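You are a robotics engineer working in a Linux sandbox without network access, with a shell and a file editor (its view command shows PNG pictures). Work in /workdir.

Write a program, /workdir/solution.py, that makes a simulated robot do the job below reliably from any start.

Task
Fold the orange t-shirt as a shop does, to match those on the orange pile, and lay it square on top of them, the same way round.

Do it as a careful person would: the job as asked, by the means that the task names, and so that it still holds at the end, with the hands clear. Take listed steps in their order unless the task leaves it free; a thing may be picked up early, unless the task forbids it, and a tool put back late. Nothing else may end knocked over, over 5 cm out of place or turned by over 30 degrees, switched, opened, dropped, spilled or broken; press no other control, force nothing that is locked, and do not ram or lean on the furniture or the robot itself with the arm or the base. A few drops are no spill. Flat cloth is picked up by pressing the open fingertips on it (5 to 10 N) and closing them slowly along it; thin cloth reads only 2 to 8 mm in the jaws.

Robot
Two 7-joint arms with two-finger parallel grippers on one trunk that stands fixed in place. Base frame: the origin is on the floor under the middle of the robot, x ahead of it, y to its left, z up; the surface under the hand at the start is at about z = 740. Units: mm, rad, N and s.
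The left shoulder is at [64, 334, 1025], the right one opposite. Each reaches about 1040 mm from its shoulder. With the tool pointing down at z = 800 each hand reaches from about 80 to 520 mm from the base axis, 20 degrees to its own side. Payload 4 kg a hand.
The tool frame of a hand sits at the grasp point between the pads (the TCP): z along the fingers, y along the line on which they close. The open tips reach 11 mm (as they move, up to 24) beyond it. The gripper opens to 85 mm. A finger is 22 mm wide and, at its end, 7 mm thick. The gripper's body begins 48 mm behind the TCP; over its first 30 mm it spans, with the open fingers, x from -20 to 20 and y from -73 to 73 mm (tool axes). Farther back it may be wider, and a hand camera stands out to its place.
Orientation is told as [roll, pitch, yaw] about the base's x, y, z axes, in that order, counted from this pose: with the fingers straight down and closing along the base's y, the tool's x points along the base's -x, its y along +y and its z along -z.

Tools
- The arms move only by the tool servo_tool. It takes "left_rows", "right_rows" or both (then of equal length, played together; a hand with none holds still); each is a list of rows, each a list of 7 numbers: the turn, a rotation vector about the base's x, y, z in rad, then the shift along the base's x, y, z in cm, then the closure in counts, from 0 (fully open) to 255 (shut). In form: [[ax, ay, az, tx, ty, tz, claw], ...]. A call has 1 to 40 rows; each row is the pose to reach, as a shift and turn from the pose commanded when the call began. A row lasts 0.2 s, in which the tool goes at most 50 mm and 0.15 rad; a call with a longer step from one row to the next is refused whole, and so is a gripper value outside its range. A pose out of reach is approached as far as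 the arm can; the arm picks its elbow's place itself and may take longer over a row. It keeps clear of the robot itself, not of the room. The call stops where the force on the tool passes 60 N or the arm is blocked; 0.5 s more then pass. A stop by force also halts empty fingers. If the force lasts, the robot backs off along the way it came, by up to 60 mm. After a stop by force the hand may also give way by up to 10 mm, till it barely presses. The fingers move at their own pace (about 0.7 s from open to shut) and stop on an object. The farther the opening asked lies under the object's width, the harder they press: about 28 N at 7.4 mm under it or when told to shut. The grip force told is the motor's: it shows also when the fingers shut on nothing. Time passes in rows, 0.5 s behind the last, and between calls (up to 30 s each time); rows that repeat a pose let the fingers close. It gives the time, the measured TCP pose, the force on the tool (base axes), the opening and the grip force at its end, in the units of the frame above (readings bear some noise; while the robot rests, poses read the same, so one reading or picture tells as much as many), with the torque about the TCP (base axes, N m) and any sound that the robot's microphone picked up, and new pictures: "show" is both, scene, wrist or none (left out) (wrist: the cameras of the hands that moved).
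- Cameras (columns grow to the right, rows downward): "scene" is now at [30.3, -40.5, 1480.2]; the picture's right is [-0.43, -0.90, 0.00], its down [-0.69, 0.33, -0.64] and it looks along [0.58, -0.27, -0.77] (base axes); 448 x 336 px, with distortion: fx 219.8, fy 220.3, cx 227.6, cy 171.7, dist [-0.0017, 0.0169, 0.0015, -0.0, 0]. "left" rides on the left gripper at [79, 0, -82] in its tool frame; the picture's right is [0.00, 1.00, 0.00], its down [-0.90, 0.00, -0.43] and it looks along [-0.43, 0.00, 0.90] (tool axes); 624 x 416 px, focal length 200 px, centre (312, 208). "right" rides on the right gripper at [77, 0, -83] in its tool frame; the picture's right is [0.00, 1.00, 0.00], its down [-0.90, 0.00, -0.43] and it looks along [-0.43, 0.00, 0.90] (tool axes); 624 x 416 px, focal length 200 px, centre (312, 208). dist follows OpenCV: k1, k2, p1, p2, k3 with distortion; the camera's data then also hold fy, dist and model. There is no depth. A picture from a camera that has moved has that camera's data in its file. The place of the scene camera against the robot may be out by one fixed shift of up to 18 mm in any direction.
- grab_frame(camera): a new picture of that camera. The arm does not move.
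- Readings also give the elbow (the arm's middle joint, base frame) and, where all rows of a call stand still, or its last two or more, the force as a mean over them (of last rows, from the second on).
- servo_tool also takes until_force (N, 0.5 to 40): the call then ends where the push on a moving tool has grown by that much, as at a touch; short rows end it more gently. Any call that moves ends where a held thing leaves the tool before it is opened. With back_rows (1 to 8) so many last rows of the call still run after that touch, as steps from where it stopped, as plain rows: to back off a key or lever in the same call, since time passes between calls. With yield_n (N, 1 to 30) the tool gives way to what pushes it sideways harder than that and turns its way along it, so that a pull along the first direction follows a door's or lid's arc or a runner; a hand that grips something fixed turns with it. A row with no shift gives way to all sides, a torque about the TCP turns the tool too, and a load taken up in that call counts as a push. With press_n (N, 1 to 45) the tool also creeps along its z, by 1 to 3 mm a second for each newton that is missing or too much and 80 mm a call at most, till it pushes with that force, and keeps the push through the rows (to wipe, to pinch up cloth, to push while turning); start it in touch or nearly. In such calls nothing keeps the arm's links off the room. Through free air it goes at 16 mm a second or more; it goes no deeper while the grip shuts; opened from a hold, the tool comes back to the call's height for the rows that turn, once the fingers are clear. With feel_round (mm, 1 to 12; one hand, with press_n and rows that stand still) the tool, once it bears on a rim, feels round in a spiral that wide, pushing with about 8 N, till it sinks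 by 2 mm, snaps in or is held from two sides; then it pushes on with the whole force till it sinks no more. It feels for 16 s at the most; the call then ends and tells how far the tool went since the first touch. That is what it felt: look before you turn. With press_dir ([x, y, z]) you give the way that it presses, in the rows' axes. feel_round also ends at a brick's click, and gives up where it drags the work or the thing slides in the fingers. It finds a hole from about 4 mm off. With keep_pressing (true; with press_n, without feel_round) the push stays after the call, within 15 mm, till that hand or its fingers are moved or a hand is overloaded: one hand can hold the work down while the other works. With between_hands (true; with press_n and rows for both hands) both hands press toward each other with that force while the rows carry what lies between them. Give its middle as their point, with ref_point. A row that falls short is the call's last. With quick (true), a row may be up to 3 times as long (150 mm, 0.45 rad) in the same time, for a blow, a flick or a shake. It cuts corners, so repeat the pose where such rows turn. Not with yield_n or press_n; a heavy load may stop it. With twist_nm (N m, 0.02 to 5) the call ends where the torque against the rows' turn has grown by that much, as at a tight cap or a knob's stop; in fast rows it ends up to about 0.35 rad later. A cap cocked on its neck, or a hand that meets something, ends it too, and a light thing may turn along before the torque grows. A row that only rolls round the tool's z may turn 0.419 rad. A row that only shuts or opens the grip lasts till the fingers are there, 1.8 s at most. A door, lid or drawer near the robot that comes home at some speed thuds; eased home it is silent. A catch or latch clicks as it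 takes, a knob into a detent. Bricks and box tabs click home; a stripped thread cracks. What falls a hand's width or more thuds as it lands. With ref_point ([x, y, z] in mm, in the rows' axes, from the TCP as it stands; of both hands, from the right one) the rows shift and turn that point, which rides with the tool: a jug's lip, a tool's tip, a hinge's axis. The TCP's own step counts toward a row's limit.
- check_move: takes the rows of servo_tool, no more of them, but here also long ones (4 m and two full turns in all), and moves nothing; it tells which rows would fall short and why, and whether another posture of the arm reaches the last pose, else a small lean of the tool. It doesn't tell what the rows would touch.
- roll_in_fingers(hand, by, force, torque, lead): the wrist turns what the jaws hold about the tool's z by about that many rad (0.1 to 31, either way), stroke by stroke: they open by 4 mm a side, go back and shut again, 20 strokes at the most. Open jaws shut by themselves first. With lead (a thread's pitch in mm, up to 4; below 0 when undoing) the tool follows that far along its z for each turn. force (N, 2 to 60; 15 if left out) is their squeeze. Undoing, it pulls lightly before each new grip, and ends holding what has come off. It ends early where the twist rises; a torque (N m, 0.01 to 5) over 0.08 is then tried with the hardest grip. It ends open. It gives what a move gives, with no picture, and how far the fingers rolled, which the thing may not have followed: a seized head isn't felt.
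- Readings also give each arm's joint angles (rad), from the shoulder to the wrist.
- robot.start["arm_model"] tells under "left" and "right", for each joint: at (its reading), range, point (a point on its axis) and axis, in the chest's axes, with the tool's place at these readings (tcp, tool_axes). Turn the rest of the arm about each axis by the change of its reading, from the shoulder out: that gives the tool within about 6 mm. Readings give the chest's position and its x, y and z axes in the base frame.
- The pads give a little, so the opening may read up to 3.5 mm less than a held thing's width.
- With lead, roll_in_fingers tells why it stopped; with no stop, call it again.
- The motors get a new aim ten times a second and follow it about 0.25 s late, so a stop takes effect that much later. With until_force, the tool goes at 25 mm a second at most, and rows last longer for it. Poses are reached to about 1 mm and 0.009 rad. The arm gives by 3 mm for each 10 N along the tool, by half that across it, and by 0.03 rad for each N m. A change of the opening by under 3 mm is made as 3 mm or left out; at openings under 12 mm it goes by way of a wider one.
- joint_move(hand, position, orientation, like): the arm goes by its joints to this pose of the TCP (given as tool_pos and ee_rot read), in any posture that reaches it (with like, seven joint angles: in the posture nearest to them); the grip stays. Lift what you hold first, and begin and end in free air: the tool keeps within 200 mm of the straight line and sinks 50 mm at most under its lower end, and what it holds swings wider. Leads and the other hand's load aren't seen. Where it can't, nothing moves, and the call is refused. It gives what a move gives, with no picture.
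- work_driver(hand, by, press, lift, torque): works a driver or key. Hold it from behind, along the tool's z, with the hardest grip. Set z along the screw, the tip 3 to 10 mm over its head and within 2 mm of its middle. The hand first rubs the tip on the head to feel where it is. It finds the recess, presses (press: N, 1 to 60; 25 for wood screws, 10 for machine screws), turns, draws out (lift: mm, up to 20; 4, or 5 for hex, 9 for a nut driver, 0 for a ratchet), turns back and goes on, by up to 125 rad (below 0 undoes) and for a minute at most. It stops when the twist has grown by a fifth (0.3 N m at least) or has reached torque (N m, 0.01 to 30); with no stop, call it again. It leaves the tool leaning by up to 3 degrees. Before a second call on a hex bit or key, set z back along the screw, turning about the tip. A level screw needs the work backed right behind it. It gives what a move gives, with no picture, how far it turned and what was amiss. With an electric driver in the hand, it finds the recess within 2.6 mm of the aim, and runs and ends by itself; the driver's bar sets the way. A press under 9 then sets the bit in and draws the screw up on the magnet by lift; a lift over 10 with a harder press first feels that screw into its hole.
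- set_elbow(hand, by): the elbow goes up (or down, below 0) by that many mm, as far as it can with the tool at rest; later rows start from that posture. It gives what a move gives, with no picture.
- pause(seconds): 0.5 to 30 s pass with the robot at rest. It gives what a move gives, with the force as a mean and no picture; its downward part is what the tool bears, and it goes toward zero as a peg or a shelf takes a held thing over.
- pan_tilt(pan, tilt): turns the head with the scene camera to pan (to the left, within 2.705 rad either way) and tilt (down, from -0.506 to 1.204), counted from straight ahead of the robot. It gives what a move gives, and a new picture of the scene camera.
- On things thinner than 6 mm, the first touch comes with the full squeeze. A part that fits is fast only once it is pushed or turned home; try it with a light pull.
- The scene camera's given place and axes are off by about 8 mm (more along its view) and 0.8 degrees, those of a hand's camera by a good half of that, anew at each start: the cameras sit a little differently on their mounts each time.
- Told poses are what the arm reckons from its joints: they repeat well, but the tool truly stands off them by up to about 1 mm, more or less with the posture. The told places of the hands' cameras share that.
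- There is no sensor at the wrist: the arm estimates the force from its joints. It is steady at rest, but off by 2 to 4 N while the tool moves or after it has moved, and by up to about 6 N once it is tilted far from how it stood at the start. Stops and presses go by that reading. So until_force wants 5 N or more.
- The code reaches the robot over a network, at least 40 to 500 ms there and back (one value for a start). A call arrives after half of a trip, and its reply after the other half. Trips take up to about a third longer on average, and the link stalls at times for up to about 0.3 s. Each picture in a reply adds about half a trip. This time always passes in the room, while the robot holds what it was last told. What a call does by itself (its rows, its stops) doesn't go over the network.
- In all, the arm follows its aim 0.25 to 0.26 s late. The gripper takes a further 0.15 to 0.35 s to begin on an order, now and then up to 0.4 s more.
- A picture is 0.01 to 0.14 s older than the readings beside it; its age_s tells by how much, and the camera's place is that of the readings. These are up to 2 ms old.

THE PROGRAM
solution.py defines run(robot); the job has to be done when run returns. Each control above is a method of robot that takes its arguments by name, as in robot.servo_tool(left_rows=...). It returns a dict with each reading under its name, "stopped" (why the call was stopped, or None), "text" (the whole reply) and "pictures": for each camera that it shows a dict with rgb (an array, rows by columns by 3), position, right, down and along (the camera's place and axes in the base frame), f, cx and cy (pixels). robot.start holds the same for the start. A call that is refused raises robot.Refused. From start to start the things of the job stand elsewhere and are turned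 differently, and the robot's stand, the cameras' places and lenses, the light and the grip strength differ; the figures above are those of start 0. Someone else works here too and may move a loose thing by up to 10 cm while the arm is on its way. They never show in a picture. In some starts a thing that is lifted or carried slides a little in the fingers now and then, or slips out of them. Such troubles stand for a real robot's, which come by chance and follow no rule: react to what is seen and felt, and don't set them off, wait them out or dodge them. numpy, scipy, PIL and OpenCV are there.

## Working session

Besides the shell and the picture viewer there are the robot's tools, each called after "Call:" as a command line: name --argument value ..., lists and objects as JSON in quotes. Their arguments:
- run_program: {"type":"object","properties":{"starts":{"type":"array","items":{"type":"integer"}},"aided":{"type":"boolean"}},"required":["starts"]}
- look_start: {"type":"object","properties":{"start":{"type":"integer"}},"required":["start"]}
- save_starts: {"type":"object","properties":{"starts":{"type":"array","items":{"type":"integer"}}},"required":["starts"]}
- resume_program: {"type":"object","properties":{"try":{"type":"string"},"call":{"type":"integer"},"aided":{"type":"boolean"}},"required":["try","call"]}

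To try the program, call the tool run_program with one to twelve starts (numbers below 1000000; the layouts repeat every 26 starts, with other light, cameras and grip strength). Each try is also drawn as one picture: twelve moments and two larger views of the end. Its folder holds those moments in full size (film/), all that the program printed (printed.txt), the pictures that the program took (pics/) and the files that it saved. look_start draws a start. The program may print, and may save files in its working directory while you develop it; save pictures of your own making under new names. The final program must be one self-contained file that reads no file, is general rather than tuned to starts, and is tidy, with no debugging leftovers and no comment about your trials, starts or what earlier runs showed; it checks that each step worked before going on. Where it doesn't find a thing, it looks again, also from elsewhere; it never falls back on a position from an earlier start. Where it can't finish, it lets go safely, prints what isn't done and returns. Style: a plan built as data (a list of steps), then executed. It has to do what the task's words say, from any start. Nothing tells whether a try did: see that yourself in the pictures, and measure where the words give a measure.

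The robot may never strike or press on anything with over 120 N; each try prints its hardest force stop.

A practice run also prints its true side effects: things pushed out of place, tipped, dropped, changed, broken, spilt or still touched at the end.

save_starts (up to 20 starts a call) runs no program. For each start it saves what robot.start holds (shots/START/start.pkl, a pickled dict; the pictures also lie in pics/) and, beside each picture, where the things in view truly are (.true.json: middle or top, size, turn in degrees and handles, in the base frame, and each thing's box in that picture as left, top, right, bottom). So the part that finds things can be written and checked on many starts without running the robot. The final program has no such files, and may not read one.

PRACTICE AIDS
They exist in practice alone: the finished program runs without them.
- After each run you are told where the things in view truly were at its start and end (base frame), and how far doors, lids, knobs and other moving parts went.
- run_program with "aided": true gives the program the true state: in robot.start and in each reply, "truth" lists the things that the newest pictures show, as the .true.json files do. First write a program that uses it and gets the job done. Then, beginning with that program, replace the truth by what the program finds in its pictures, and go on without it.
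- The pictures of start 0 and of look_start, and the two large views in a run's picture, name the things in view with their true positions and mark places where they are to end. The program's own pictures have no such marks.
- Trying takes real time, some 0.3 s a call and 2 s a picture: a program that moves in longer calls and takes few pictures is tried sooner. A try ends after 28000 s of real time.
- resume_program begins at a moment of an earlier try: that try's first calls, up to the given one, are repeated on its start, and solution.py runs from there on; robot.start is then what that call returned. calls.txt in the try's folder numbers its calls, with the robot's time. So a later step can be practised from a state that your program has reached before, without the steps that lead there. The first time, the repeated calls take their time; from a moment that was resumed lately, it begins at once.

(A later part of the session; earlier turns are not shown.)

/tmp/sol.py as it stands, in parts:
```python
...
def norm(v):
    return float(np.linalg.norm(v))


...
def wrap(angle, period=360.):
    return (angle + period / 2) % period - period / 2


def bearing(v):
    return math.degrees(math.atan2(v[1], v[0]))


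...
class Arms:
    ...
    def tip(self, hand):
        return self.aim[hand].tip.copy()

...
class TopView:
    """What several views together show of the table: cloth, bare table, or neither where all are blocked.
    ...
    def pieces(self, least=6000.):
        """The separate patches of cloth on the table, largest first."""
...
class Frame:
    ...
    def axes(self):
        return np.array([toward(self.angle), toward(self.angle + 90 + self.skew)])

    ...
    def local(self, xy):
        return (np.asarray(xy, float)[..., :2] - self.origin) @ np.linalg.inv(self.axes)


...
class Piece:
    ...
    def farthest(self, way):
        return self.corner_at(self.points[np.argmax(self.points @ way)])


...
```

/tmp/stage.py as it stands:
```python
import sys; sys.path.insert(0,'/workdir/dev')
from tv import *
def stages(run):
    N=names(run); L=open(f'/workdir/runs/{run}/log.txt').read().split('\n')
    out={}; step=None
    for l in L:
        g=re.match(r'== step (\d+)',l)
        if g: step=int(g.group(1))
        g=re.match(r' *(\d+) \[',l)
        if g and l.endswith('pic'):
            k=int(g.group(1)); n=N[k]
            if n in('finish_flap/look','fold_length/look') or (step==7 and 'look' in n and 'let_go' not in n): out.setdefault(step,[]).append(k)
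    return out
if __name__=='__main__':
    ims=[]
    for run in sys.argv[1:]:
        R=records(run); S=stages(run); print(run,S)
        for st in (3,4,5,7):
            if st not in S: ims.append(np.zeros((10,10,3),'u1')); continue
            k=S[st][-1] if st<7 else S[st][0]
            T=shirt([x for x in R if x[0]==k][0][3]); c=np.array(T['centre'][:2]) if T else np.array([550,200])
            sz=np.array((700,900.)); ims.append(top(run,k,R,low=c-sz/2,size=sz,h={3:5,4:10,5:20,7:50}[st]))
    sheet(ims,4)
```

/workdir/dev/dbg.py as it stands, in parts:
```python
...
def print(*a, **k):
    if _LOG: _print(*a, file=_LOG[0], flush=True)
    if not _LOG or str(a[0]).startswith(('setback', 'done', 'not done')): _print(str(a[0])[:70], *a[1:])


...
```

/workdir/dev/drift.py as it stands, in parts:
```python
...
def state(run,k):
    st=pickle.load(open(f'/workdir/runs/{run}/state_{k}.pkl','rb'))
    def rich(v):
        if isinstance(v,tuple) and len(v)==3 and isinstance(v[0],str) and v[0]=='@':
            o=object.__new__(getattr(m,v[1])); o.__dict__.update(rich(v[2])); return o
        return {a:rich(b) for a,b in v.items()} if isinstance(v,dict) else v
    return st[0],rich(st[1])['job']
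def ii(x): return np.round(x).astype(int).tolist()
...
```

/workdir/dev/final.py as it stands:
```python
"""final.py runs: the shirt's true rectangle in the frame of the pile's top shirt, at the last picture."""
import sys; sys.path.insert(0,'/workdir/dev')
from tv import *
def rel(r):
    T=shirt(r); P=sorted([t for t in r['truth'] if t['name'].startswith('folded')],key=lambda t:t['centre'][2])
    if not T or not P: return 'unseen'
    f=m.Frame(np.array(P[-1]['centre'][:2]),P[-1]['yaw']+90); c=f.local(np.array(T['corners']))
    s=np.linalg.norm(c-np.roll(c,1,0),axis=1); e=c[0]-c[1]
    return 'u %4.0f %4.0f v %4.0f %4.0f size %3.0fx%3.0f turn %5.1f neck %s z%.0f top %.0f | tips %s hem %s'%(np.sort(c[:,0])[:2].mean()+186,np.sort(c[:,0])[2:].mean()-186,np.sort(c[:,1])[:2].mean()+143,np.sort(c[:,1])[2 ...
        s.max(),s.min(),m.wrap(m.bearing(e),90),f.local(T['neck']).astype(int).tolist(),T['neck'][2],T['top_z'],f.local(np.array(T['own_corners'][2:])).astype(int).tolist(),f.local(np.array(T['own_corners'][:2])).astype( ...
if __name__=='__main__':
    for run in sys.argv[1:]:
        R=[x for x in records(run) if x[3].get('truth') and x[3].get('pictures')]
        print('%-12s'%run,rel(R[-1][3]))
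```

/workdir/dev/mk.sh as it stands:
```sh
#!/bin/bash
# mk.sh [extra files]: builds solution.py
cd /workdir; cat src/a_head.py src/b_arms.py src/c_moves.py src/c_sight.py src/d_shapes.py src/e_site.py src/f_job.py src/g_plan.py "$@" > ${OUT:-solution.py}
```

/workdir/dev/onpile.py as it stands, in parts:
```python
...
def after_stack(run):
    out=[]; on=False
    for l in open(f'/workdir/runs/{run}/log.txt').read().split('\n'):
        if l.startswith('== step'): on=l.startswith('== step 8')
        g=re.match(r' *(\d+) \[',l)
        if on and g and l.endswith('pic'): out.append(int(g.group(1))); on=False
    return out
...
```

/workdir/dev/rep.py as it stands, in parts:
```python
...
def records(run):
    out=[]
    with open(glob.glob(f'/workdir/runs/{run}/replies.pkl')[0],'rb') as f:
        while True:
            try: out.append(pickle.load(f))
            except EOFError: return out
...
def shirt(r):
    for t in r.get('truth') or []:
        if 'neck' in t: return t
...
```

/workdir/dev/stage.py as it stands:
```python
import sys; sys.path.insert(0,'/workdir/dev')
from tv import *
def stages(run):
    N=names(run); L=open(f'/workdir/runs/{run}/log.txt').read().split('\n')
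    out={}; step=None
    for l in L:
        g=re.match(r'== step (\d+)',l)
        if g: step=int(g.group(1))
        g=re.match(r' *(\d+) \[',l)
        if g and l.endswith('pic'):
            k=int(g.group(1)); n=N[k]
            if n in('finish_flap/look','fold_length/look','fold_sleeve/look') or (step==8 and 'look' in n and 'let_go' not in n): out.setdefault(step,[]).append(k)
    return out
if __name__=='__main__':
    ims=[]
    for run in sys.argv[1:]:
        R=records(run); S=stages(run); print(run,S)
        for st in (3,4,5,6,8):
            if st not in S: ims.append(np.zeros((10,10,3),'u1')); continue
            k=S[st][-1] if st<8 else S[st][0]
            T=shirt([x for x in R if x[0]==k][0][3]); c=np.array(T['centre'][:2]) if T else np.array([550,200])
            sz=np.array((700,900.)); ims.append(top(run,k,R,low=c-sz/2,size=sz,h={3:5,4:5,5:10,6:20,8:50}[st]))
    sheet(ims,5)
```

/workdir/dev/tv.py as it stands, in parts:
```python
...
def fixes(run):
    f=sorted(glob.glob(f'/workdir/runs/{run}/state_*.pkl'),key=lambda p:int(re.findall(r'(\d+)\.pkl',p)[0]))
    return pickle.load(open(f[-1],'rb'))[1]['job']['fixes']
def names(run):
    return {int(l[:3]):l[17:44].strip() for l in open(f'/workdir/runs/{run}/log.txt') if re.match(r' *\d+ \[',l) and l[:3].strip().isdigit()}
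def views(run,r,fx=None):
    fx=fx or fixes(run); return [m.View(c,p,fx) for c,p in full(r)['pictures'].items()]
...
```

View /tmp/m.png

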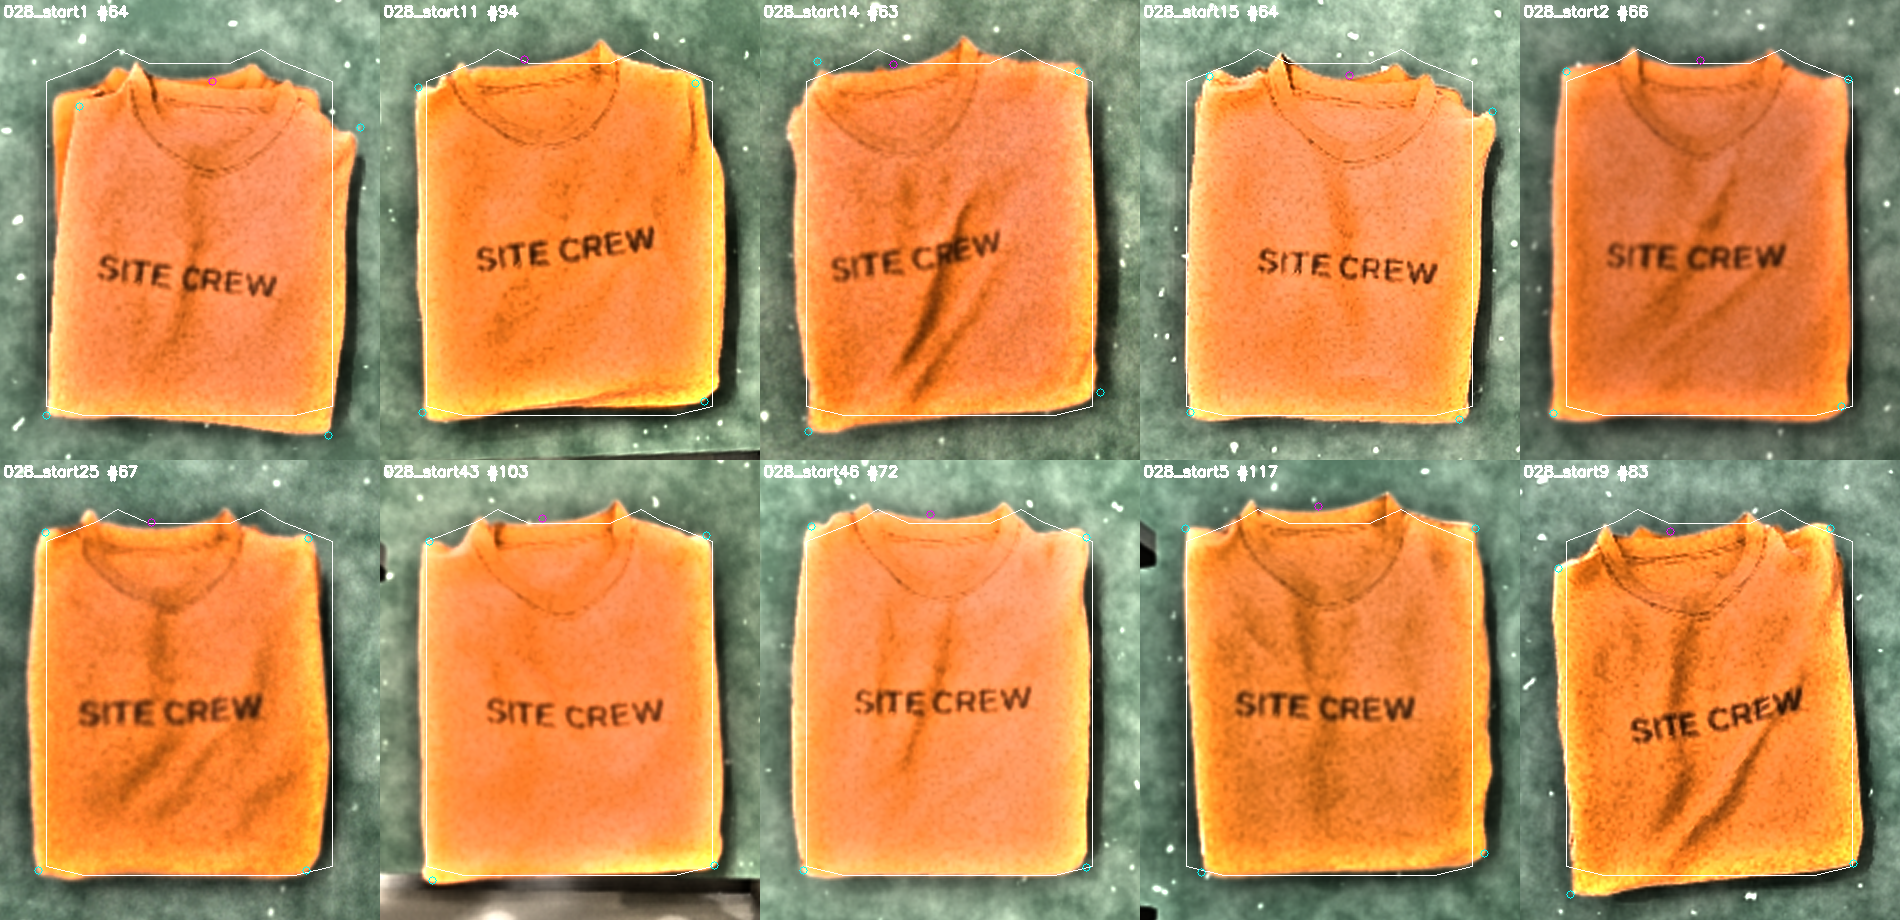

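```bash
cd /workdir; cat > /tmp/lean.py <<'E'
import sys; sys.path.insert(0,'/workdir/dev')
from drift import *
from onpile import after_stack
from scipy.spatial.transform import Rotation as Rot
for run in sorted(os.listdir('/workdir/runs')):
    if run[:3]!='028' or not after_stack(run): continue
    R=records(run); D={x[0]:x for x in R}; N=names(run); k=after_stack(run)[0]
    k0=max(n for n in (int(re.findall(r'(\d+)\.pkl',p)[0]) for p in glob.glob(f'/workdir/runs/{run}/state_*.pkl')) if n<k); _,j=state(run,k0)
    kp=max(n for n in N if n<k and N[n].endswith('stack/pinch')); ke=max(n for n in N if n<k and N[n].endswith('/stack'))
    kk=max([n for n in D if n<=k0 and D[n][3].get('pictures')]); T0=shirt(D[kk][3]); T1=shirt(D[k][3])
    c0=j['packet'].local(np.array(T0['corners'])); c1=j['pile'].local(np.array(T1['corners'])); s=run+' len %.0f '%j['packet_length']
    for h in m.HANDS:
        out=[]
        for n,f in((kp,j['packet']),(ke,j['pile'])):
            r=D[n][3]; ax=Rot.from_euler('xyz',r[h+'_ee_rot']).as_matrix()@m.FINGERS_DOWN; tip=np.array(r[h+'_tool_pos'])+24*ax[:,2]
            out.append((f.local(tip),np.degrees(np.arcsin(f.axes@ax[:2,2])),m.wrap(m.bearing(ax[:2,1])-f.angle,180),r[h+'_finger_gap'],tip[2]-740))
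        side=np.sign(out[0][0][1]); pick=lambda c:[p for p in c if p[0]<0 and p[1]*side>0][0]
        s+='\n    %s tip%s lean%s cl%3.0f g%.1f -> tip%s z%.0f lean%s cl%3.0f | corner %s -> %s  extra %s'%(h[0],ii(out[0][0]),ii(out[0][1]),out[0][2],out[0][3],ii(out[1][0]),out[1][4],ii(out[1][1]),out[1][2],ii(pick(c0)),ii(pick(c1)),ii(pick(c1)-pick(c0)-(out[1][0]-out[0][0])))
    print(s,' neck dv %.0f'%(j['pile'].local(T1['neck'])[1]-j['packet'].local(T0['neck'])[1]))
E
python /tmp/lean.py
```

```text
028_start1 len 342 
    l tip[-131, -115] lean[0, 0] cl -0 g7.5 -> tip[-169, -118] z65 lean[-61, -14] cl-14 | corner [-165, -148] -> [-212, -145]  extra [-9, 5]
    r tip[-142, 114] lean[0, -16] cl -0 g4.0 -> tip[-171, 115] z52 lean[0, 0] cl  2 | corner [-163, 137] -> [-195, 137]  extra [-3, 0]  neck dv -22
028_start11 len 352 
    l tip[-149, -114] lean[0, -4] cl -0 g2.0 -> tip[-173, -114] z52 lean[-31, -16] cl -7 | corner [-156, -140] -> [-178, -127]  extra [1, 14]
    r tip[-149, 114] lean[6, -15] cl 22 g6.4 -> tip[-171, 114] z52 lean[8, 0] cl 21 | corner [-180, 152] -> [-185, 155]  extra [17, 3]  neck dv 19
028_start14 len 365 
    l tip[-154, 115] lean[8, -22] cl 22 g3.6 -> tip[-173, 115] z54 lean[-32, -7] cl 23 | corner [-180, 142] -> [-204, 149]  extra [-6, 8]
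    r tip[-154, -114] lean[3, -7] cl 22 g2.7 -> tip[-171, -115] z51 lean[0, 0] cl 21 | corner [-172, -155] -> [-172, -144]  extra [17, 12]  neck dv 29
028_start15 len 342 
    l tip[-143, -114] lean[-2, -3] cl-22 g4.5 -> tip[-170, -118] z62 lean[-62, -13] cl-44 | corner [-158, -136] -> [-194, -135]  extra [-9, 5]
    r tip[-142, 115] lean[0, -12] cl  0 g7.3 -> tip[-171, 114] z52 lean[8, 0] cl  2 | corner [-175, 141] -> [-192, 134]  extra [12, -6]  neck dv -18
028_start2 len 356 
    l tip[-149, 115] lean[10, -26] cl 22 g4.8 -> tip[-172, 114] z54 lean[-32, -7] cl 26 | corner [-164, 153] -> [-190, 154]  extra [-3, 2]
    r tip[-150, -114] lean[5, -11] cl 22 g4.0 -> tip[-170, -114] z53 lean[0, 0] cl 24 | corner [-163, -136] -> [-180, -134]  extra [3, 3]  neck dv 18
028_start25 len 354 
    l tip[-148, 115] lean[10, -26] cl 22 g6.1 -> tip[-172, 114] z53 lean[-32, -6] cl 26 | corner [-168, 142] -> [-191, 148]  extra [0, 6]
    r tip[-149, -114] lean[6, -14] cl 22 g4.8 -> tip[-171, -114] z52 lean[0, 0] cl 24 | corner [-173, -130] -> [-187, -121]  extra [8, 9]  neck dv 21
028_start43 len 352 
    l tip[-148, -115] lean[1, 0] cl  0 g2.4 -> tip[-171, -116] z53 lean[-32, -14] cl -7 | corner [-167, -142] -> [-177, -139]  extra [13, 5]
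    r tip[-148, 115] lean[5, -11] cl 22 g6.3 -> tip[-171, 114] z52 lean[8, 0] cl 20 | corner [-171, 142] -> [-187, 144]  extra [8, 3]  neck dv 3
028_start46 len 362 
    l tip[-153, 115] lean[0, -32] cl -0 g6.2 -> tip[-172, 114] z55 lean[-41, -2] cl  4 | corner [-180, 138] -> [-194, 140]  extra [5, 2]
    r tip[-153, -115] lean[0, 0] cl -0 g7.0 -> tip[-171, -115] z52 lean[0, 0] cl  4 | corner [-175, -143] -> [-184, -143]  extra [9, 0]  neck dv 31
028_start5 len 374 
    l tip[-159, -114] lean[-2, -4] cl-22 g2.0 -> tip[-171, -118] z61 lean[-62, -12] cl-47 | corner [-171, -143] -> [-177, -145]  extra [6, 1]
    r tip[-160, 114] lean[0, -12] cl  0 g6.8 -> tip[-171, 114] z51 lean[0, 0] cl -1 | corner [-190, 141] -> [-187, 138]  extra [15, -3]  neck dv -1
028_start9 len 344 
    l tip[-143, 115] lean[9, -22] cl 22 g6.8 -> tip[-172, 114] z55 lean[-32, -5] cl 22 | corner [-169, 144] -> [-205, 150]  extra [-8, 6]
    r tip[-144, -115] lean[3, -7] cl 22 g4.4 -> tip[-171, -115] z53 lean[0, 0] cl 20 | corner [-158, -138] -> [-181, -134]  extra [4, 4]  neck dv 25
```

```bash
cd /workdir; sed -n '/== step 5/,$p' runs/028_start30/log.txt | cut -c1-150 | head -24; echo ...; tail -22 runs/028_start30/log.txt | cut -c1-150; echo; grep -n -A14 'step 7' runs/028_start46/log.txt | cut -c1-200 | head -24
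```

```text
== step 5 fold in the near side after call 66
 67 [2014|223.2] fold_near_side/pinch        l[477, 730, 840] F1 g50.2 r[497, 226, 843] F2 g47.9  
 68 [2067|226.9] fold_near_side/pinch        l[493, 712, 787] F1 g2.7 r[521, 225, 789] F2 g2.7  
 69 [2112|229.4] _run_code/fold_near_side    l[294, 707, 810] F1 g2.7 r[349, 203, 809] F1 g2.7  pic
      T [[314, 728, 787], [577, 795, 747], [749, 255, 760], [351, 199, 777]] neck [663, 146, 742] open 0.71 top 803.0
      . fit (Fr(513,779,-75.8) 0.766) 
 70 [2159|231.9] _run_code/fold_near_side    l[477, 737, 795] F1 g2.7 r[525, 240, 796] F2 g2.7  pic
      T [[492, 753, 770], [577, 795, 747], [749, 255, 760], [522, 230, 758]] neck [663, 146, 742] open 0.57 top 789.0
      . border [-116, -216] 
 71 [2220|234.7] fold_near_side/finish_flap  l[466, 734, 784] F1 g2.7 r[592, 258, 784] F1 g2.7  
 72 [2266|237.1] finish_flap/look            l[482, 737, 786] F1 g29.6 r[594, 258, 784] F2 g29.6  pic
      SHORT right hand out of reach, approached as far as the arm can: row 4 (row 4: joint 4 at its end (1 is at the shoulder); short by 17.0 mm and 0
      T [[490, 753, 751], [577, 795, 747], [749, 255, 760], [586, 239, 747]] neck [663, 146, 742] open 0.54 top 781.0
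 73 [2300|241.3] finish_flap/look            l[360, 685, 1151] F1 g85.1 r[359, 125, 1151] F2 g84.7  pic
      T [[491, 753, 751], [577, 795, 747], [749, 255, 760], [587, 239, 747]] neck [663, 146, 742] open 0.54 top 781.0
      . border [127, 139] 
      . border [-127, -179] 
      . straight (Fr(514,780,-77.9) [255, 318]) 
      . border [7, -1] 
setback: the sides are not folded in straight
 74 [2303|242.9] _run_code/let_go            l[360, 685, 1151] F1 g85.1 r[359, 125, 1151] F2 g84.7  
 75 [2308|244.5] let_go/look                 l[538, 686, 1151] F1 g85.1 r[536, 123, 1150] F2 g84.7  pic
      T [[491, 753, 751], [577, 795, 747], [749, 255, 760], [587, 239, 747]] neck [663, 146, 742] open 0.54 top 781.0
      . border [136, 162] 
...
      . find_pile True Fr(419,-122,-0.4)
 90 [2356|268.6] put_pile_back/push_pile     l[416, 377, 1151] F1 g85.1  
 91 [2359|269.9] push_pile/slide_pile        r[446, -228, 1085] F1 g84.7  
 92 [2360|271.2] push_pile/slide_pile        r[427, -274, 1019] F2 g84.7  
 93 [2362|272.3] push_pile/slide_pile        r[413, -305, 975] F1 g84.7  
 94 [2365|274.6] slide_pile/settle          set_elbow r[412, -305, 974] F1 g84.7  
 95 [2366|275.4] push_pile/slide_pile        r[413, -304, 908] F1 g84.7  
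 96 [2368|276.4] push_pile/slide_pile        r[413, -302, 839] F2 g84.7  
 97 [2369|277.3] push_pile/slide_pile        r[413, -301, 814] F1 g84.7  
 98 [2373|280.2] push_pile/slide_pile        r[413, -302, 758] F3 g84.7  
 99 [2377|282.1] push_pile/slide_pile        r[414, -203, 756] F5 g85.1  
100 [2380|283.2] push_pile/slide_pile        r[413, -182, 754] F3 g85.1  
101 [2409|285.3] push_pile/slide_pile        r[413, -62, 752] F2 g84.7  
102 [2416|288.7] look_at_pile/look           l[376, 510, 1152] F2 g85.1 r[376, 28, 1151] F2 g84.7  pic
      T [[491, 753, 751], [577, 795, 747], [746, 255, 760], [584, 250, 758]] neck [649, 191, 744] open 0.49 top 799.0
      . fit (Fr(420,96,0.6) 0.397) 
      . find_pile False Fr(420,89,-0.2)
setback: the pile is not where it was slid
103 [2419|290.3] _run_code/let_go            l[376, 509, 1152] F2 g85.1 r[376, 29, 1151] F1 g84.7  
104 [2422|292.1] let_go/look                 l[536, 686, 1150] F2 g85.1 r[536, 123, 1150] F3 g84.7  pic
      T [[491, 753, 751], [577, 795, 747], [746, 255, 760], [584, 250, 758]] neck [649, 191, 744] open 0.49 top 799.0
not done: fold in the near side; fold the collar half over; set the pile in line with the shirt; draw the shirt onto the pile; put the pile back

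114:== step 7 set the pile in line with the shirt after call 44
115- 45 [1896|175.9] look_at_pile/look           l[376, 99, 1150] F3 g85.0 r[375, -850, 1150] F3 g85.0  pic
116-      T [[524, 199, 756], [556, 225, 748], [640, 225, 765], [470, 160, 768]] neck [540, 267, 769] open 0.28 top 788.0
117- 46 [1903|182.6] settle/swing_to            joint_mov l[376, 99, 1150] F2 g85.0  
118- 47 [1913|190.8] settle/swing_to            joint_mov r[376, -850, 1150] F3 g85.0  
119-      . fit (Fr(420,-914,0.6) 0.681) 
120-      . find_pile True Fr(420,-914,0.6)
121- 48 [1920|195.8] push_pile/slide_pile        r[395, -1095, 851] F1 g85.0  
122-      SHORT right hand out of reach, approached as far as the arm can: row 10 (row 10: joint 4 at its end (1 is at the shoulder); short by 12.0 mm and 0.052 rad)
123- 49 [1922|196.9] slide_pile/settle          set_elbow r[395, -1095, 852] F1 g85.0  
124-      SHORT right hand out of reach, approached as far as the arm can: row 1
125- 50 [1924|198.6] push_pile/slide_pile        r[396, -1094, 839] F1 g85.0  
126-      SHORT right hand out of reach, approached as far as the arm can: row 1 (row 1: joint 4 at its end (1 is at the shoulder); short by 25.0 mm and 0.035 rad)
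127-setback: the right hand fell short of its place
128- 51 [1926|199.9] _run_code/let_go            l[376, 100, 1150] F2 g85.0 r[396, -1094, 839] F1 g85.0  
--
136:== step 7 set the pile in line with the shirt after call 52
137- 53 [1941|208.3] look_at_pile/look           l[376, 100, 1150] F1 g85.0 r[375, -854, 1151] F3 g85.0  pic
138-      T [[524, 199, 756], [556, 225, 748], [640, 225, 765], [470, 160, 768]] neck [540, 267, 769] open 0.28 top 788.0
139-      . fit (Fr(423,-913,0.6) 0.643) 
140-      . find_pile True Fr(423,-913,0.6)
141- 54 [1948|213.2] push_pile/slide_pile        r[398, -1093, 852] F1 g85.0  
142-      SHORT right hand out of reach, approached as far as the arm can: row 10 (row 10: joint 4 at its end (1 is at the shoulder); short by 12.0 mm and 0.052 rad)
143- 55 [1950|214.6] slide_pile/settle          set_elbow r[398, -1093, 853] F1 g85.0  
```

```bash
cd /workdir; sed -n '/does not lie square/,$p' runs/028_start14/log.txt | grep -v '^      [.T]' | cut -c1-190 | head -80
```

```text
setback: the shirt does not lie square on the pile
 64 [2248|229.0] _run_code/let_go            l[477, 187, 1151] F1 g85.2 r[477, -294, 1151] F1 g85.2  
 65 [2252|230.5] let_go/look                 l[537, 340, 1151] F1 g85.2 r[537, -221, 1151] F2 g85.2  pic
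setback: the shirt is not in sight
== step 1 make room on the table after call 65
 66 [2257|232.7] look_at_pile/look           l[477, 187, 1150] F1 g85.2 r[477, -294, 1151] F2 g85.2  pic
 67 [2260|234.6] make_room/clear_pile        r[465, -615, 1151] F2 g85.2  
 68 [2265|237.3] clear_pile/pinch            l[558, -104, 877] F1 g60.0  
 69 [2346|241.3] clear_pile/pinch            l[558, -134, 826] F0 g3.2  
 70 [2444|245.7] make_room/clear_pile        l[536, 293, 864] F1 g2.7  
 71 [2477|247.4] clear_pile/let_go           l[537, 293, 863] F1 g40.0 r[466, -614, 1151] F1 g85.2  
 72 [2514|250.7] let_go/look                 l[536, 338, 1150] F1 g84.8 r[536, -222, 1151] F2 g85.2  pic
 73 [2518|252.6] make_room/look              l[536, 338, 1150] F1 g84.8 r[535, -221, 1151] F3 g85.2  pic
== step 2 lay the shirt out face down after call 73
 74 [2526|255.1] hang/pinch                  l[440, 225, 840] F1 g46.1  
 75 [2588|258.3] hang/pinch                  l[460, 238, 787] F1 g4.4  
 76 [2672|262.5] open_out/hang               l[459, -98, 1603] F3 g4.1 r[416, -560, 1152] F2 g85.2  
 77 [2762|266.9] open_out/hang               l[480, 519, 964] F1 g4.1 r[386, -340, 1151] F3 g85.2  pic
 78 [2805|269.8] hang/pinch                  r[470, 0, 842] F1 g46.4  
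 79 [2858|273.6] hang/pinch                  r[453, 14, 788] F2 g2.0  
 80 [2909|277.5] lay_away/lift               l[504, 378, 1378] F1 g4.1 r[504, -213, 1379] F3 g2.0  
 81 [2959|281.8] open_out/lay_away           l[870, 378, 872] F1 g4.1 r[868, -214, 871] F2 g2.0  pic
 82 [2972|282.8] _run_code/open_out          l[870, 378, 793] F1 g4.1 r[868, -213, 793] F2 g2.0  
 83 [3001|287.4] open_out/look               l[537, 338, 1151] F1 g84.8 r[537, -221, 1152] F3 g85.2  pic
 84 [3006|290.3] open_out/pinch              l[631, 115, 840] F1 g46.1 r[899, -225, 843] F2 g50.3  
 85 [3041|294.0] open_out/pinch              l[650, 103, 788] F1 g2.7 r[883, -205, 790] F1 g2.0  
 86 [3085|297.8] lay_away/lift               l[501, 308, 1486] F1 g2.7 r[500, -134, 1484] F3 g2.0  
 87 [3156|305.2] open_out/lay_away           l[870, 309, 872] F1 g2.7 r[868, -131, 870] F2 g2.0  pic
 88 [3175|307.1] _run_code/open_out          l[870, 309, 792] F1 g2.7 r[868, -131, 791] F1 g2.0  
 89 [3206|311.0] open_out/look               l[536, 339, 1150] F1 g85.2 r[536, -221, 1151] F1 g85.2  pic
 90 [3210|314.4] hang/pinch                  l[363, 139, 840] F1 g46.4  
 91 [3243|317.9] hang/pinch                  l[387, 145, 788] F1 g4.4  
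 92 [3300|322.1] open_out/hang               l[459, -99, 1603] F2 g4.1 r[416, -560, 1151] F1 g85.2  
 93 [3338|325.8] open_out/hang               l[479, 520, 964] F1 g4.1 r[386, -340, 1151] F1 g85.2  pic
 94 [3369|329.2] hang/pinch                  r[502, -37, 841] F1 g46.4  
 95 [3381|330.5] pinch/settle               set_elbow l[479, 520, 963] F1 g4.1  
      SHORT left hand out of reach, approached as far as the arm can: row 1
 96 [3420|334.2] hang/pinch                  r[506, -14, 787] F1 g2.4  
 97 [3446|337.2] lay_away/lift               l[504, 377, 1378] F1 g4.1 r[504, -242, 1379] F3 g2.4  
 98 [3482|341.6] open_out/lay_away           l[869, 377, 871] F1 g4.1 r[868, -241, 871] F3 g2.4  pic
 99 [3491|342.6] _run_code/open_out          l[870, 378, 792] F1 g4.1 r[868, -242, 792] F2 g2.4  
100 [3517|346.7] open_out/look               l[536, 339, 1151] F1 g85.2 r[537, -221, 1152] F2 g85.2  pic
101 [3521|350.4] open_out/pinch              l[776, 419, 842] F0 g46.1 r[528, -15, 840] F2 g50.0  
102 [3522|352.1] pinch/settle               set_elbow r[528, -15, 840] F2 g50.0  
103 [3544|355.3] open_out/pinch              l[777, 396, 788] F2 g2.4 r[552, -21, 787] F1 g2.0  
104 [3578|358.9] lay_away/lift               l[501, 357, 1485] F2 g2.4 r[500, -180, 1484] F3 g2.0  
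105 [3647|366.6] open_out/lay_away           l[870, 357, 872] F3 g2.4 r[868, -179, 871] F2 g1.5  pic
106 [3657|367.7] _run_code/open_out          l[871, 357, 792] F2 g2.4 r[869, -180, 792] F2 g1.5  
107 [3682|371.6] open_out/look               l[536, 339, 1150] F0 g85.2 r[536, -221, 1151] F2 g85.2  pic
108 [3687|375.8] open_out/pinch              l[422, 310, 840] F1 g50.3 r[457, -12, 840] F2 g50.3  
109 [3709|378.8] open_out/pinch              l[441, 292, 788] F1 g2.7 r[482, -13, 788] F1 g2.4  
110 [3739|382.4] lay_away/lift               l[501, 263, 1485] F4 g2.4 r[499, -90, 1484] F4 g2.4  
111 [3805|389.5] open_out/lay_away           l[869, 264, 872] F3 g2.4 r[868, -85, 874] F4 g2.4  pic
112 [3817|390.6] _run_code/open_out          l[869, 264, 794] F3 g2.4 r[868, -85, 794] F3 g2.4  
113 [3844|394.5] open_out/look               l[536, 339, 1150] F1 g85.2 r[537, -221, 1152] F2 g85.2  pic
114 [3848|396.9] open_out/hang               r[416, -293, 1151] F2 g85.2  
115 [3852|400.1] hang/pinch                  l[398, 121, 840] F1 g46.1  
116 [3886|403.8] hang/pinch                  l[419, 127, 787] F0 g3.6  
117 [3936|408.1] open_out/hang               l[458, -99, 1603] F1 g3.6 r[417, -559, 1151] F2 g85.2  
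118 [3986|412.3] open_out/hang               l[480, 519, 965] F2 g3.6 r[386, -339, 1151] F2 g85.2  pic
119 [4027|415.4] hang/pinch                  r[551, -53, 841] F1 g46.4  
120 [4046|416.6] pinch/settle               set_elbow l[480, 519, 965] F1 g3.6  
      SHORT left hand out of reach, approached as far as the arm can: row 1
121 [4100|419.8] hang/pinch                  r[551, -31, 788] F1 g0.0 STOP stopped in row 12 (right hand): the held thing left the tool; the commanded pose is now th 
122 [4134|421.9] hang/pinch                  r[549, -47, 836] F2 g57.6  
123 [4152|423.0] hang/pinch                  r[548, -48, 798] F3 g57.6 STOP stopped in row 3 (right hand): the force on the tool passed its limit at 60 N (the reading 
setback: stopped in row 3 (right hand): the force on the tool passed its limit at 60 N (the readings are from after the stop); the commanded pose is now the measured one
124 [4192|425.6] _run_code/let_go            l[559, 259, 823] F1 g3.6 r[560, -362, 1131] F2 g85.2  
125 [4216|428.2] _run_code/let_go            l[560, 258, 824] F1 g40.5 r[560, -362, 1131] F2 g85.2  
126 [4220|430.2] let_go/look                 l[536, 338, 1151] F1 g85.2 r[538, -221, 1151] F2 g85.2  pic
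== step 2 lay the shirt out face down after call 126
127 [4223|432.3] hang/pinch                  l[490, 433, 840] F1 g46.4  
128 [4264|435.2] hang/pinch                  l[486, 411, 787] F1 g3.2  
129 [4328|439.4] open_out/hang               l[457, -102, 1602] F1 g2.7 r[416, -560, 1150] F3 g85.2  
130 [4377|443.7] open_out/hang               l[480, 520, 965] F0 g2.4 r[387, -340, 1151] F1 g85.2  pic
131 [4409|447.9] hang/pinch                  r[417, 163, 842] F1 g46.4  
```

```bash
cd /workdir; grep -v '^      T' runs/028_start29/log.txt | grep -v '^ *[0-9]* \[' | cut -c1-130 | sed -n '8,110p' | grep -v 'find_pile\|SHORT' | tr '\n' '|' | sed 's/      \. //g' | fold -w 220; python dev/tv.py 028_start29
```

```text
== step 2 lay the shirt out face down after call 5|fit (Fr(622,-608,-0.3) 0.744) |choose_hold None |hang 689 |fit (Fr(620,-608,-0.4) 0.755) |fit (Fr(1165,394,-134.0) 0.595) |shows_print False |fullness 0.594 |choose_hold
 Hold(collar -90.0 merit 7 last=False span 549 ['l[957, 511]', 'r[619, 163]']) |fit (Fr(619,-608,-0.1) 0.76) |fit (Fr(798,431,-104.1) 0.672) |fit (Fr(797,431,-104.1) 0.672) |shows_print True |fullness 0.912 |choose_hold 
Hold(collar -90.0 merit 13 last=True span 555 ['l[565, 440]', 'r[430, -75]']) |fit (Fr(784,448,-91.0) 0.621) |fit (Fr(737,434,-85.8) 0.865) |spine (Fr(783,448,-89.9) 662 0.865) |== step 3 fold in the far side after call 
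27|border [161, 161] |fit (Fr(781,439,-90.0) 0.764) |fit (Fr(728,440,-85.4) 0.809) |spine (Fr(779,439,-90.0) 646 0.809) |border [161, 160] |shows_print False |fullness 1 |setback: the far side is not folded in straight|s
etback: the shirt is no longer in the hands|== step 1 make room on the table after call 32|== step 2 lay the shirt out face down after call 33|fit (Fr(620,-608,-0.4) 0.754) |fit (Fr(782,440,-90.5) 0.666) |fit (Fr(781,440
,-90.4) 0.666) |shows_print False |fullness 1 |choose_hold Hold(collar -90.0 merit 12 last=False span 567 ['l[556, 418]', 'r[544, -134]']) |fit (Fr(620,-608,-0.5) 0.749) |fit (Fr(746,428,-89.0) 0.601) |fit (Fr(746,428,-8
9.0) 0.601) |shows_print True |fullness 0.217 |fullness 1 |choose_hold Hold(collar -90.0 merit 14 last=True span 565 ['l[520, 401]', 'r[523, -150]']) |fit (Fr(771,454,-90.7) 0.581) |fit (Fr(668,451,-82.0) 0.876) |spine (
Fr(768,453,-90.8) 646 0.876) |== step 3 fold in the far side after call 43|border [160, 154] |fit (Fr(766,437,-88.9) 0.599) |fit (Fr(749,446,-90.1) 0.61) |spine (Fr(765,437,-91.5) 640 0.61) |border [146, 146] |shows_prin
t False |setback: the shirt does not lie flat|setback: the shirt is no longer in the hands|== step 1 make room on the table after call 48|== step 2 lay the shirt out face down after call 49|fit (Fr(621,-608,-0.2) 0.751) 
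|fit (Fr(770,442,-91.3) 0.573) |fit (Fr(770,442,-91.3) 0.574) |shows_print False |fullness 0.739 |choose_hold Hold(collar -90.0 merit 9 last=False span 555 ['l[538, 411]', 'r[546, -121]']) |fit (Fr(619,-608,-0.0) 0.758) 
|fit (Fr(781,428,-88.8) 0.592) |fit (Fr(781,428,-88.7) 0.591) |shows_print True |fullness 0.986 |choose_hold Hold(collar -90.0 merit 14 last=True span 555 ['l[554, 397]', 'r[573, -140]']) |fit (Fr(756,440,-84.5) 0.569) |
fit (Fr(720,435,-83.3) 0.924) |spine (Fr(753,440,-86.2) 651 0.924) |== step 3 fold in the far side after call 59|border [154, 155] |fit (Fr(755,427,-83.9) 0.599) |fit (Fr(698,439,-81.7) 0.695) |spine (Fr(752,427,-86.4) 6
32 0.695) |border [144, 153] |shows_print False |setback: the shirt does not lie flat|setback: the shirt is no longer in the hands|== step 1 make room on the table after call 64|== step 2 lay the shirt out face down afte
r call 65|fit (Fr(620,-608,-0.3) 0.75) |fit (Fr(757,433,-86.6) 0.568) |fit (Fr(757,433,-86.6) 0.568) |shows_print False |fullness 0.725 |choose_hold Hold(collar -90.0 merit 9 last=False span 555 ['l[528, 396]', 'r[583, -
133]']) |hang 725 |fit (Fr(621,-608,-0.1) 0.754) |fit (Fr(788,413,-52.1) 0.589) |shows_print False |fullness 0.266 |
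```

View /tmp/m.png

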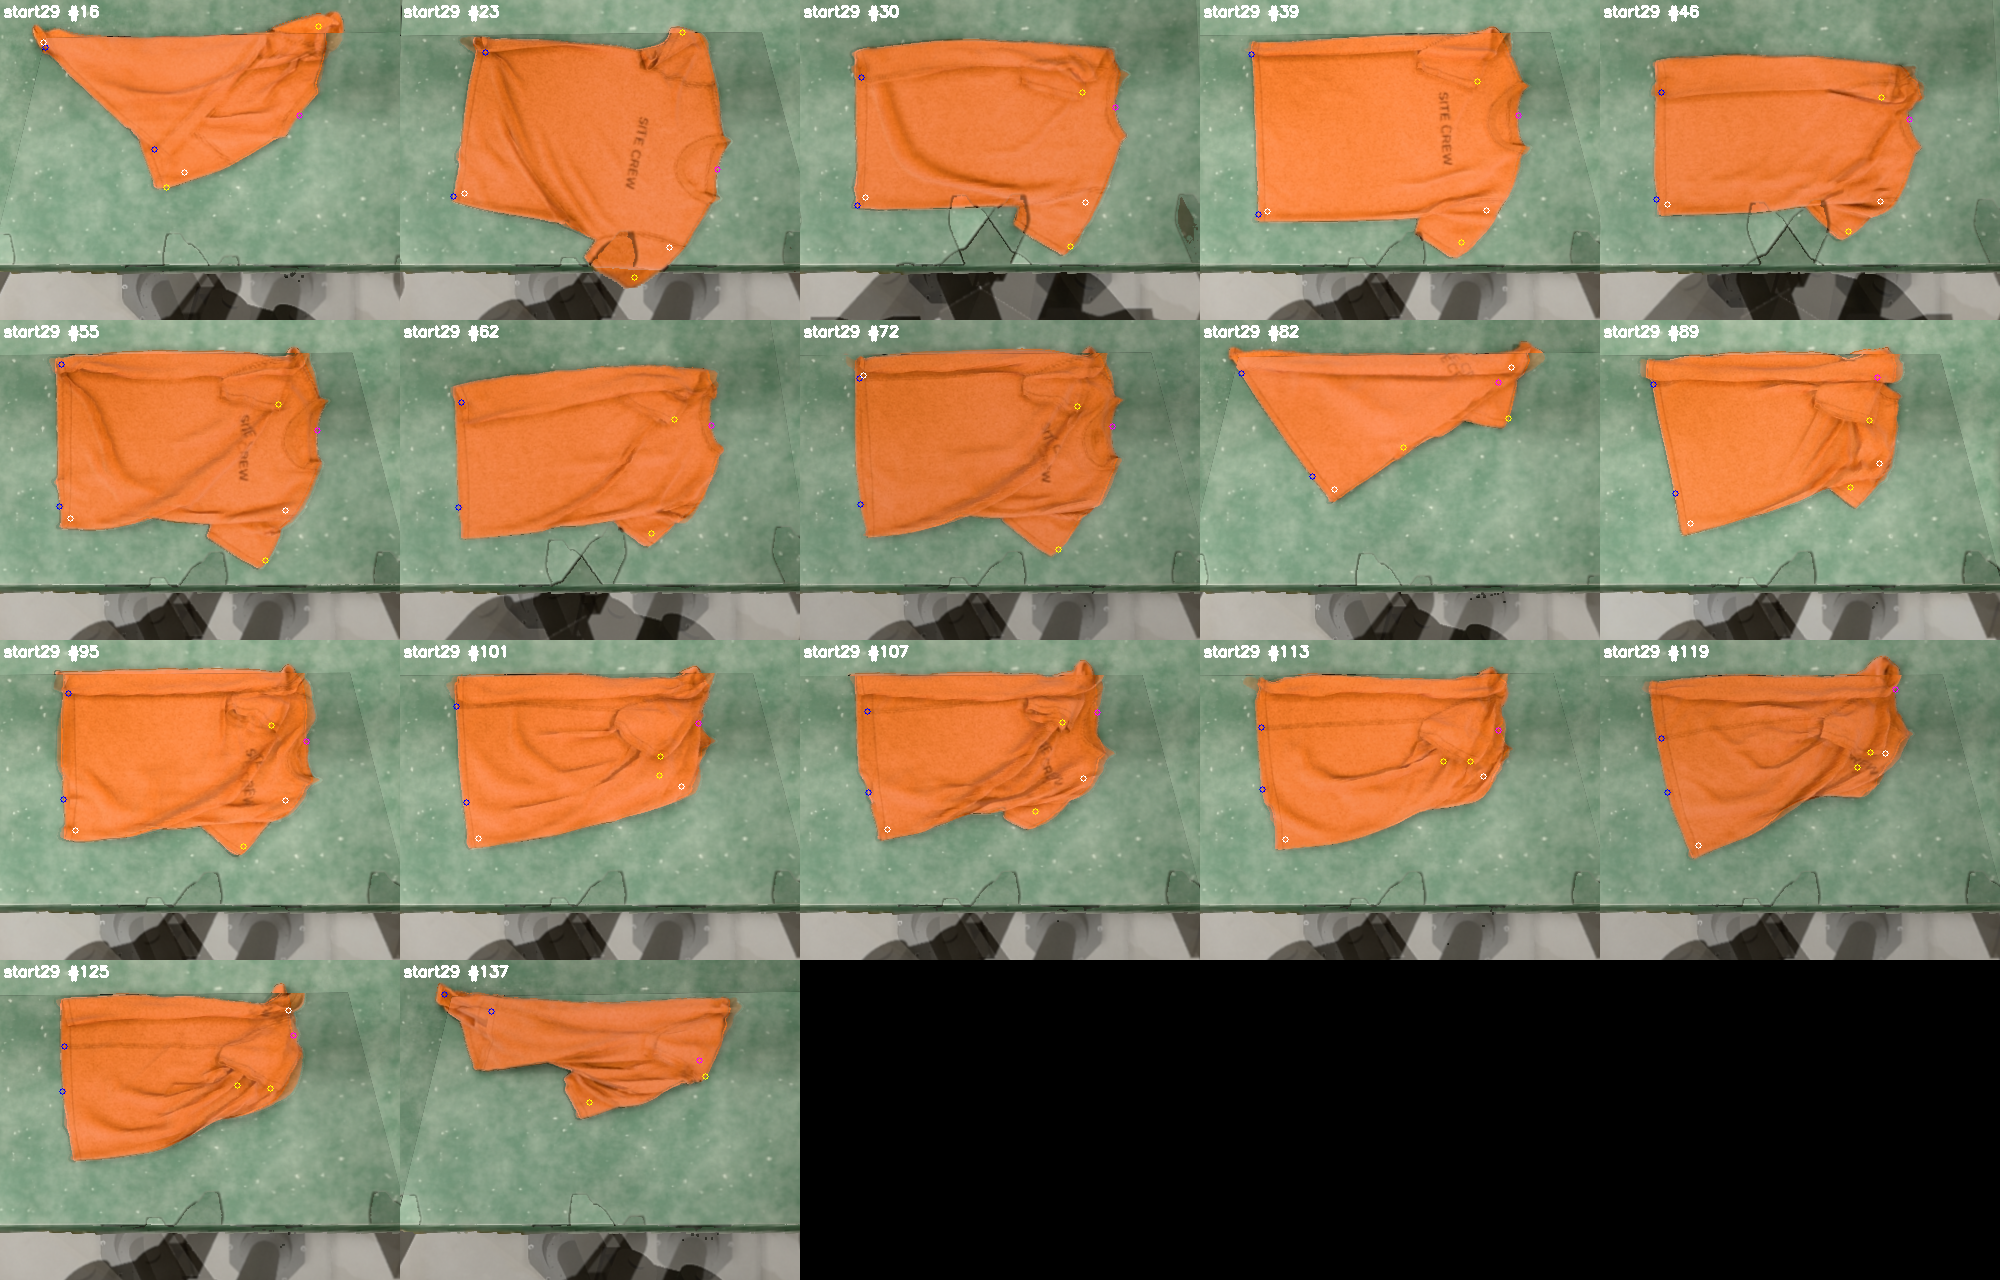

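```bash
cd /workdir; cat > dev/twist.py <<'E'
"""twist.py prefix: for each lay, the gaps of the pinch and how far the true near hem corner lies from the outline's corner."""
import sys; sys.path.insert(0,'/workdir/dev')
from tv import *
for run in sorted(os.listdir('/workdir/runs')):
    if not any(run.startswith(p) for p in sys.argv[1:]): continue
    R=records(run); N=names(run); D={x[0]:x[3] for x in R}; s=''; g=None; fx=fixes(run)
    for k in sorted(N):
        r=D.get(k)
        if r is None or 'refused' in r: continue
        if N[k].endswith('lay_away/lift'): g=(r['left_finger_gap'],r['right_finger_gap'],'H' if 'hang' in N[k-1] else 'S')
        if g and r.get('pictures') and N[k] in('open_out/look','finish_flap/look'):
            T=shirt(r); H=np.array(T['own_corners'])[:2,:2]; c=np.array(T['centre'][:2])
            P=m.TopView(views(run,r,fx),c-600,c+600,(3.,)).pieces(); P=min(P,key=lambda p:m.norm(p.centre-c))
            near=H[np.argmin(H[:,0])]; sg=np.sign(near[1]-T['neck'][1]); cor=P.farthest(np.array([-1,sg*1.])).point
            hem=g[0] if sg>0 else g[1]
            s+=' #%d%s g%.1f'%(k,g[2],hem)+(' t%.0f'%m.norm(cor-near) if g[2]=='S' else '')+' |'; g=None
    print(run[:3],run[9:],s)
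E
python dev/twist.py 027 028; for f in runs/028*/log.txt; do echo -n "${f:14:2} "; awk '/== step 3/{f=1} /== step [0-24-9]/{f=0} f' $f | grep border | awk '{printf "%s%s ", $3,$4}'; echo -n ' near: '; awk '/== step 5/{f=1} /== step [0-46-9]/{f=0} f' $f | grep border | awk '{printf "%s%s ", $3,$4}' | cut -c1-50; done
```

```text
027 0  #17H g2.8 | #23S g3.5 t4 | #30S g2.8 t5 |
027 12  #17H g3.2 | #24S g2.4 t6 | #30S g2.8 t19 | #36S g4.0 t31 | #43S g2.4 t43 |
027 13  #17H g2.3 | #24S g2.3 t13 | #31S g3.5 t3 |
027 17  #23H g3.1 | #33S g2.9 t5 | #39S g1.6 t16 | #46S g2.9 t24 |
027 19  #17H g2.4 | #24S g3.1 t28 | #31S g2.8 t11 | #38S g2.1 t14 | #46S g3.8 t23 |
027 20  #16H g3.2 | #22S g2.5 t24 | #28S g4.3 t14 | #34S g2.5 t15 | #41S g3.2 t19 |
027 21  #16H g2.7 | #23S g2.7 t29 | #30S g2.1 t6 | #39S g2.4 t12 | #46S g2.4 t17 |
027 3  #16H g2.7 | #23S g2.3 t12 | #34H g3.0 | #52H g3.4 | #63H g3.4 | #71S g2.3 t61 | #79S g2.3 t92 |
027 4  #23H g2.3 | #34H g3.0 | #44S g1.9 t6 | #59S g4.9 t46 | #67S g3.0 t81 | #76S g2.3 t78 | #84S g3.4 t94 |
027 6  #23H g2.4 | #29S g2.7 t2 | #36S g2.4 t29 |
027 7  #16H g2.9 | #24S g2.9 t23 | #35S g2.9 t2 |
027 8  #22H g2.4 | #28S g1.9 t1 | #35S g3.1 t15 |
028 1  #17H g2.5 | #23S g2.0 t5 | #30S g3.5 t29 | #86H g2.5 | #93S g2.5 t31 | #101S g2.8 t7 | #107S g2.5 t21 | #113S g2.5 t26 | #124H g2.5 |
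028 11  #27H g3.2 | #34S g3.6 t15 | #40S g3.6 t33 | #47S g2.8 t44 |
028 14  #17H g3.2 | #23S g2.4 t32 | #30S g2.0 t5 | #83H g2.0 | #89S g2.7 t366 | #100H g2.4 | #107S g2.0 t253 | #113S g2.4 t326 |
028 15  #17H g3.1 | #23S g3.6 t2 | #30S g3.9 t20 |
028 2  #17H g2.0 | #23S g2.4 t13 | #30S g3.2 t3 |
028 25  #19H g2.9 | #25S g2.9 t4 | #32S g2.9 t7 |
028 29  #16H g2.5 | #23S g2.2 t14 | #30S g2.9 t3 | #39S g3.2 t17 | #46S g2.9 t37 | #55S g3.2 t51 | #62S g2.9 t71 | #72S g2.5 t79 | #82H g2.9 | #89S g4.0 t106 | #95S g3.6 t95 | #101S g2.9 t110 | #107S g2.9 t121 | #113S g2.5 t147 | #119S g2.9 t172 | #125S g2.5 t173 | #137H g2.9 |
028 30  #29H g3.4 | #39S g3.4 t18 | #49S g1.9 t38 | #60S g3.4 t41 |
028 43  #29H g2.7 | #36S g2.1 t9 | #43S g2.7 t20 | #51S g2.4 t25 |
028 46  #16H g2.3 | #22S g2.3 t4 | #29S g2.3 t5 |
028 5  #19H g2.9 | #25S g2.3 t15 | #32S g4.8 t14 | #61H g2.9 | #67S g2.3 t24 | #78S g3.2 t15 | #85S g2.3 t5 |
028 9  #16H g2.8 | #23S g2.4 t5 | #30S g3.6 t3 | #39S g2.8 t17 | #49S g2.4 t21 | #117H g3.6 | #128H g3.2 | #134S g2.8 t24 | #141S g2.8 t45 |
1/ [158,167] [141,147]  near: [-171,-160] [139,138] [-128,-143] [13,18] 
11 [160,160] [146,150]  near: [-156,-147] [139,147] [-113,-143] [7,0] 
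14 [150,137] [150,140]  near: [-126,-173] [144,135] [-116,-159] [14,27] 
15 [153,162] [143,149]  near: [-147,-157] [140,145] [-128,-140] [0,-3] 
2/ [165,161] [145,143]  near: [-126,-151] [141,133] [-134,-153] [2,-3] 
25 [162,162] [143,157]  near: [-130,-153] [135,147] [-131,-131] [-8,-1] 
29 [161,161] [161,160] [160,154] [146,146] [154,155] [144,153]  near: 30 [158,152] [142,150]  near: [-116,-216] [127,139] [-127,-179] [7,-1] [136,162]
43 [154,157] [138,153]  near: [-137,-142] [135,150] [-135,-144] [-1,6] 
46 [150,151] [144,153]  near: [-132,-152] [141,145] [-130,-142] [-1,-5] 
5/ [149,167] [140,145] [157,163] [147,146]  near: [-153,-154] [132,139] [-131,-149] [-4,3] [-144,-15
9/ [154,162] [129,-9] [152,160] [132,149] [158,162] [139,155]  near: [-153,-148] [125,143] [-146,-143] [-4,-3] [-140,-1
```

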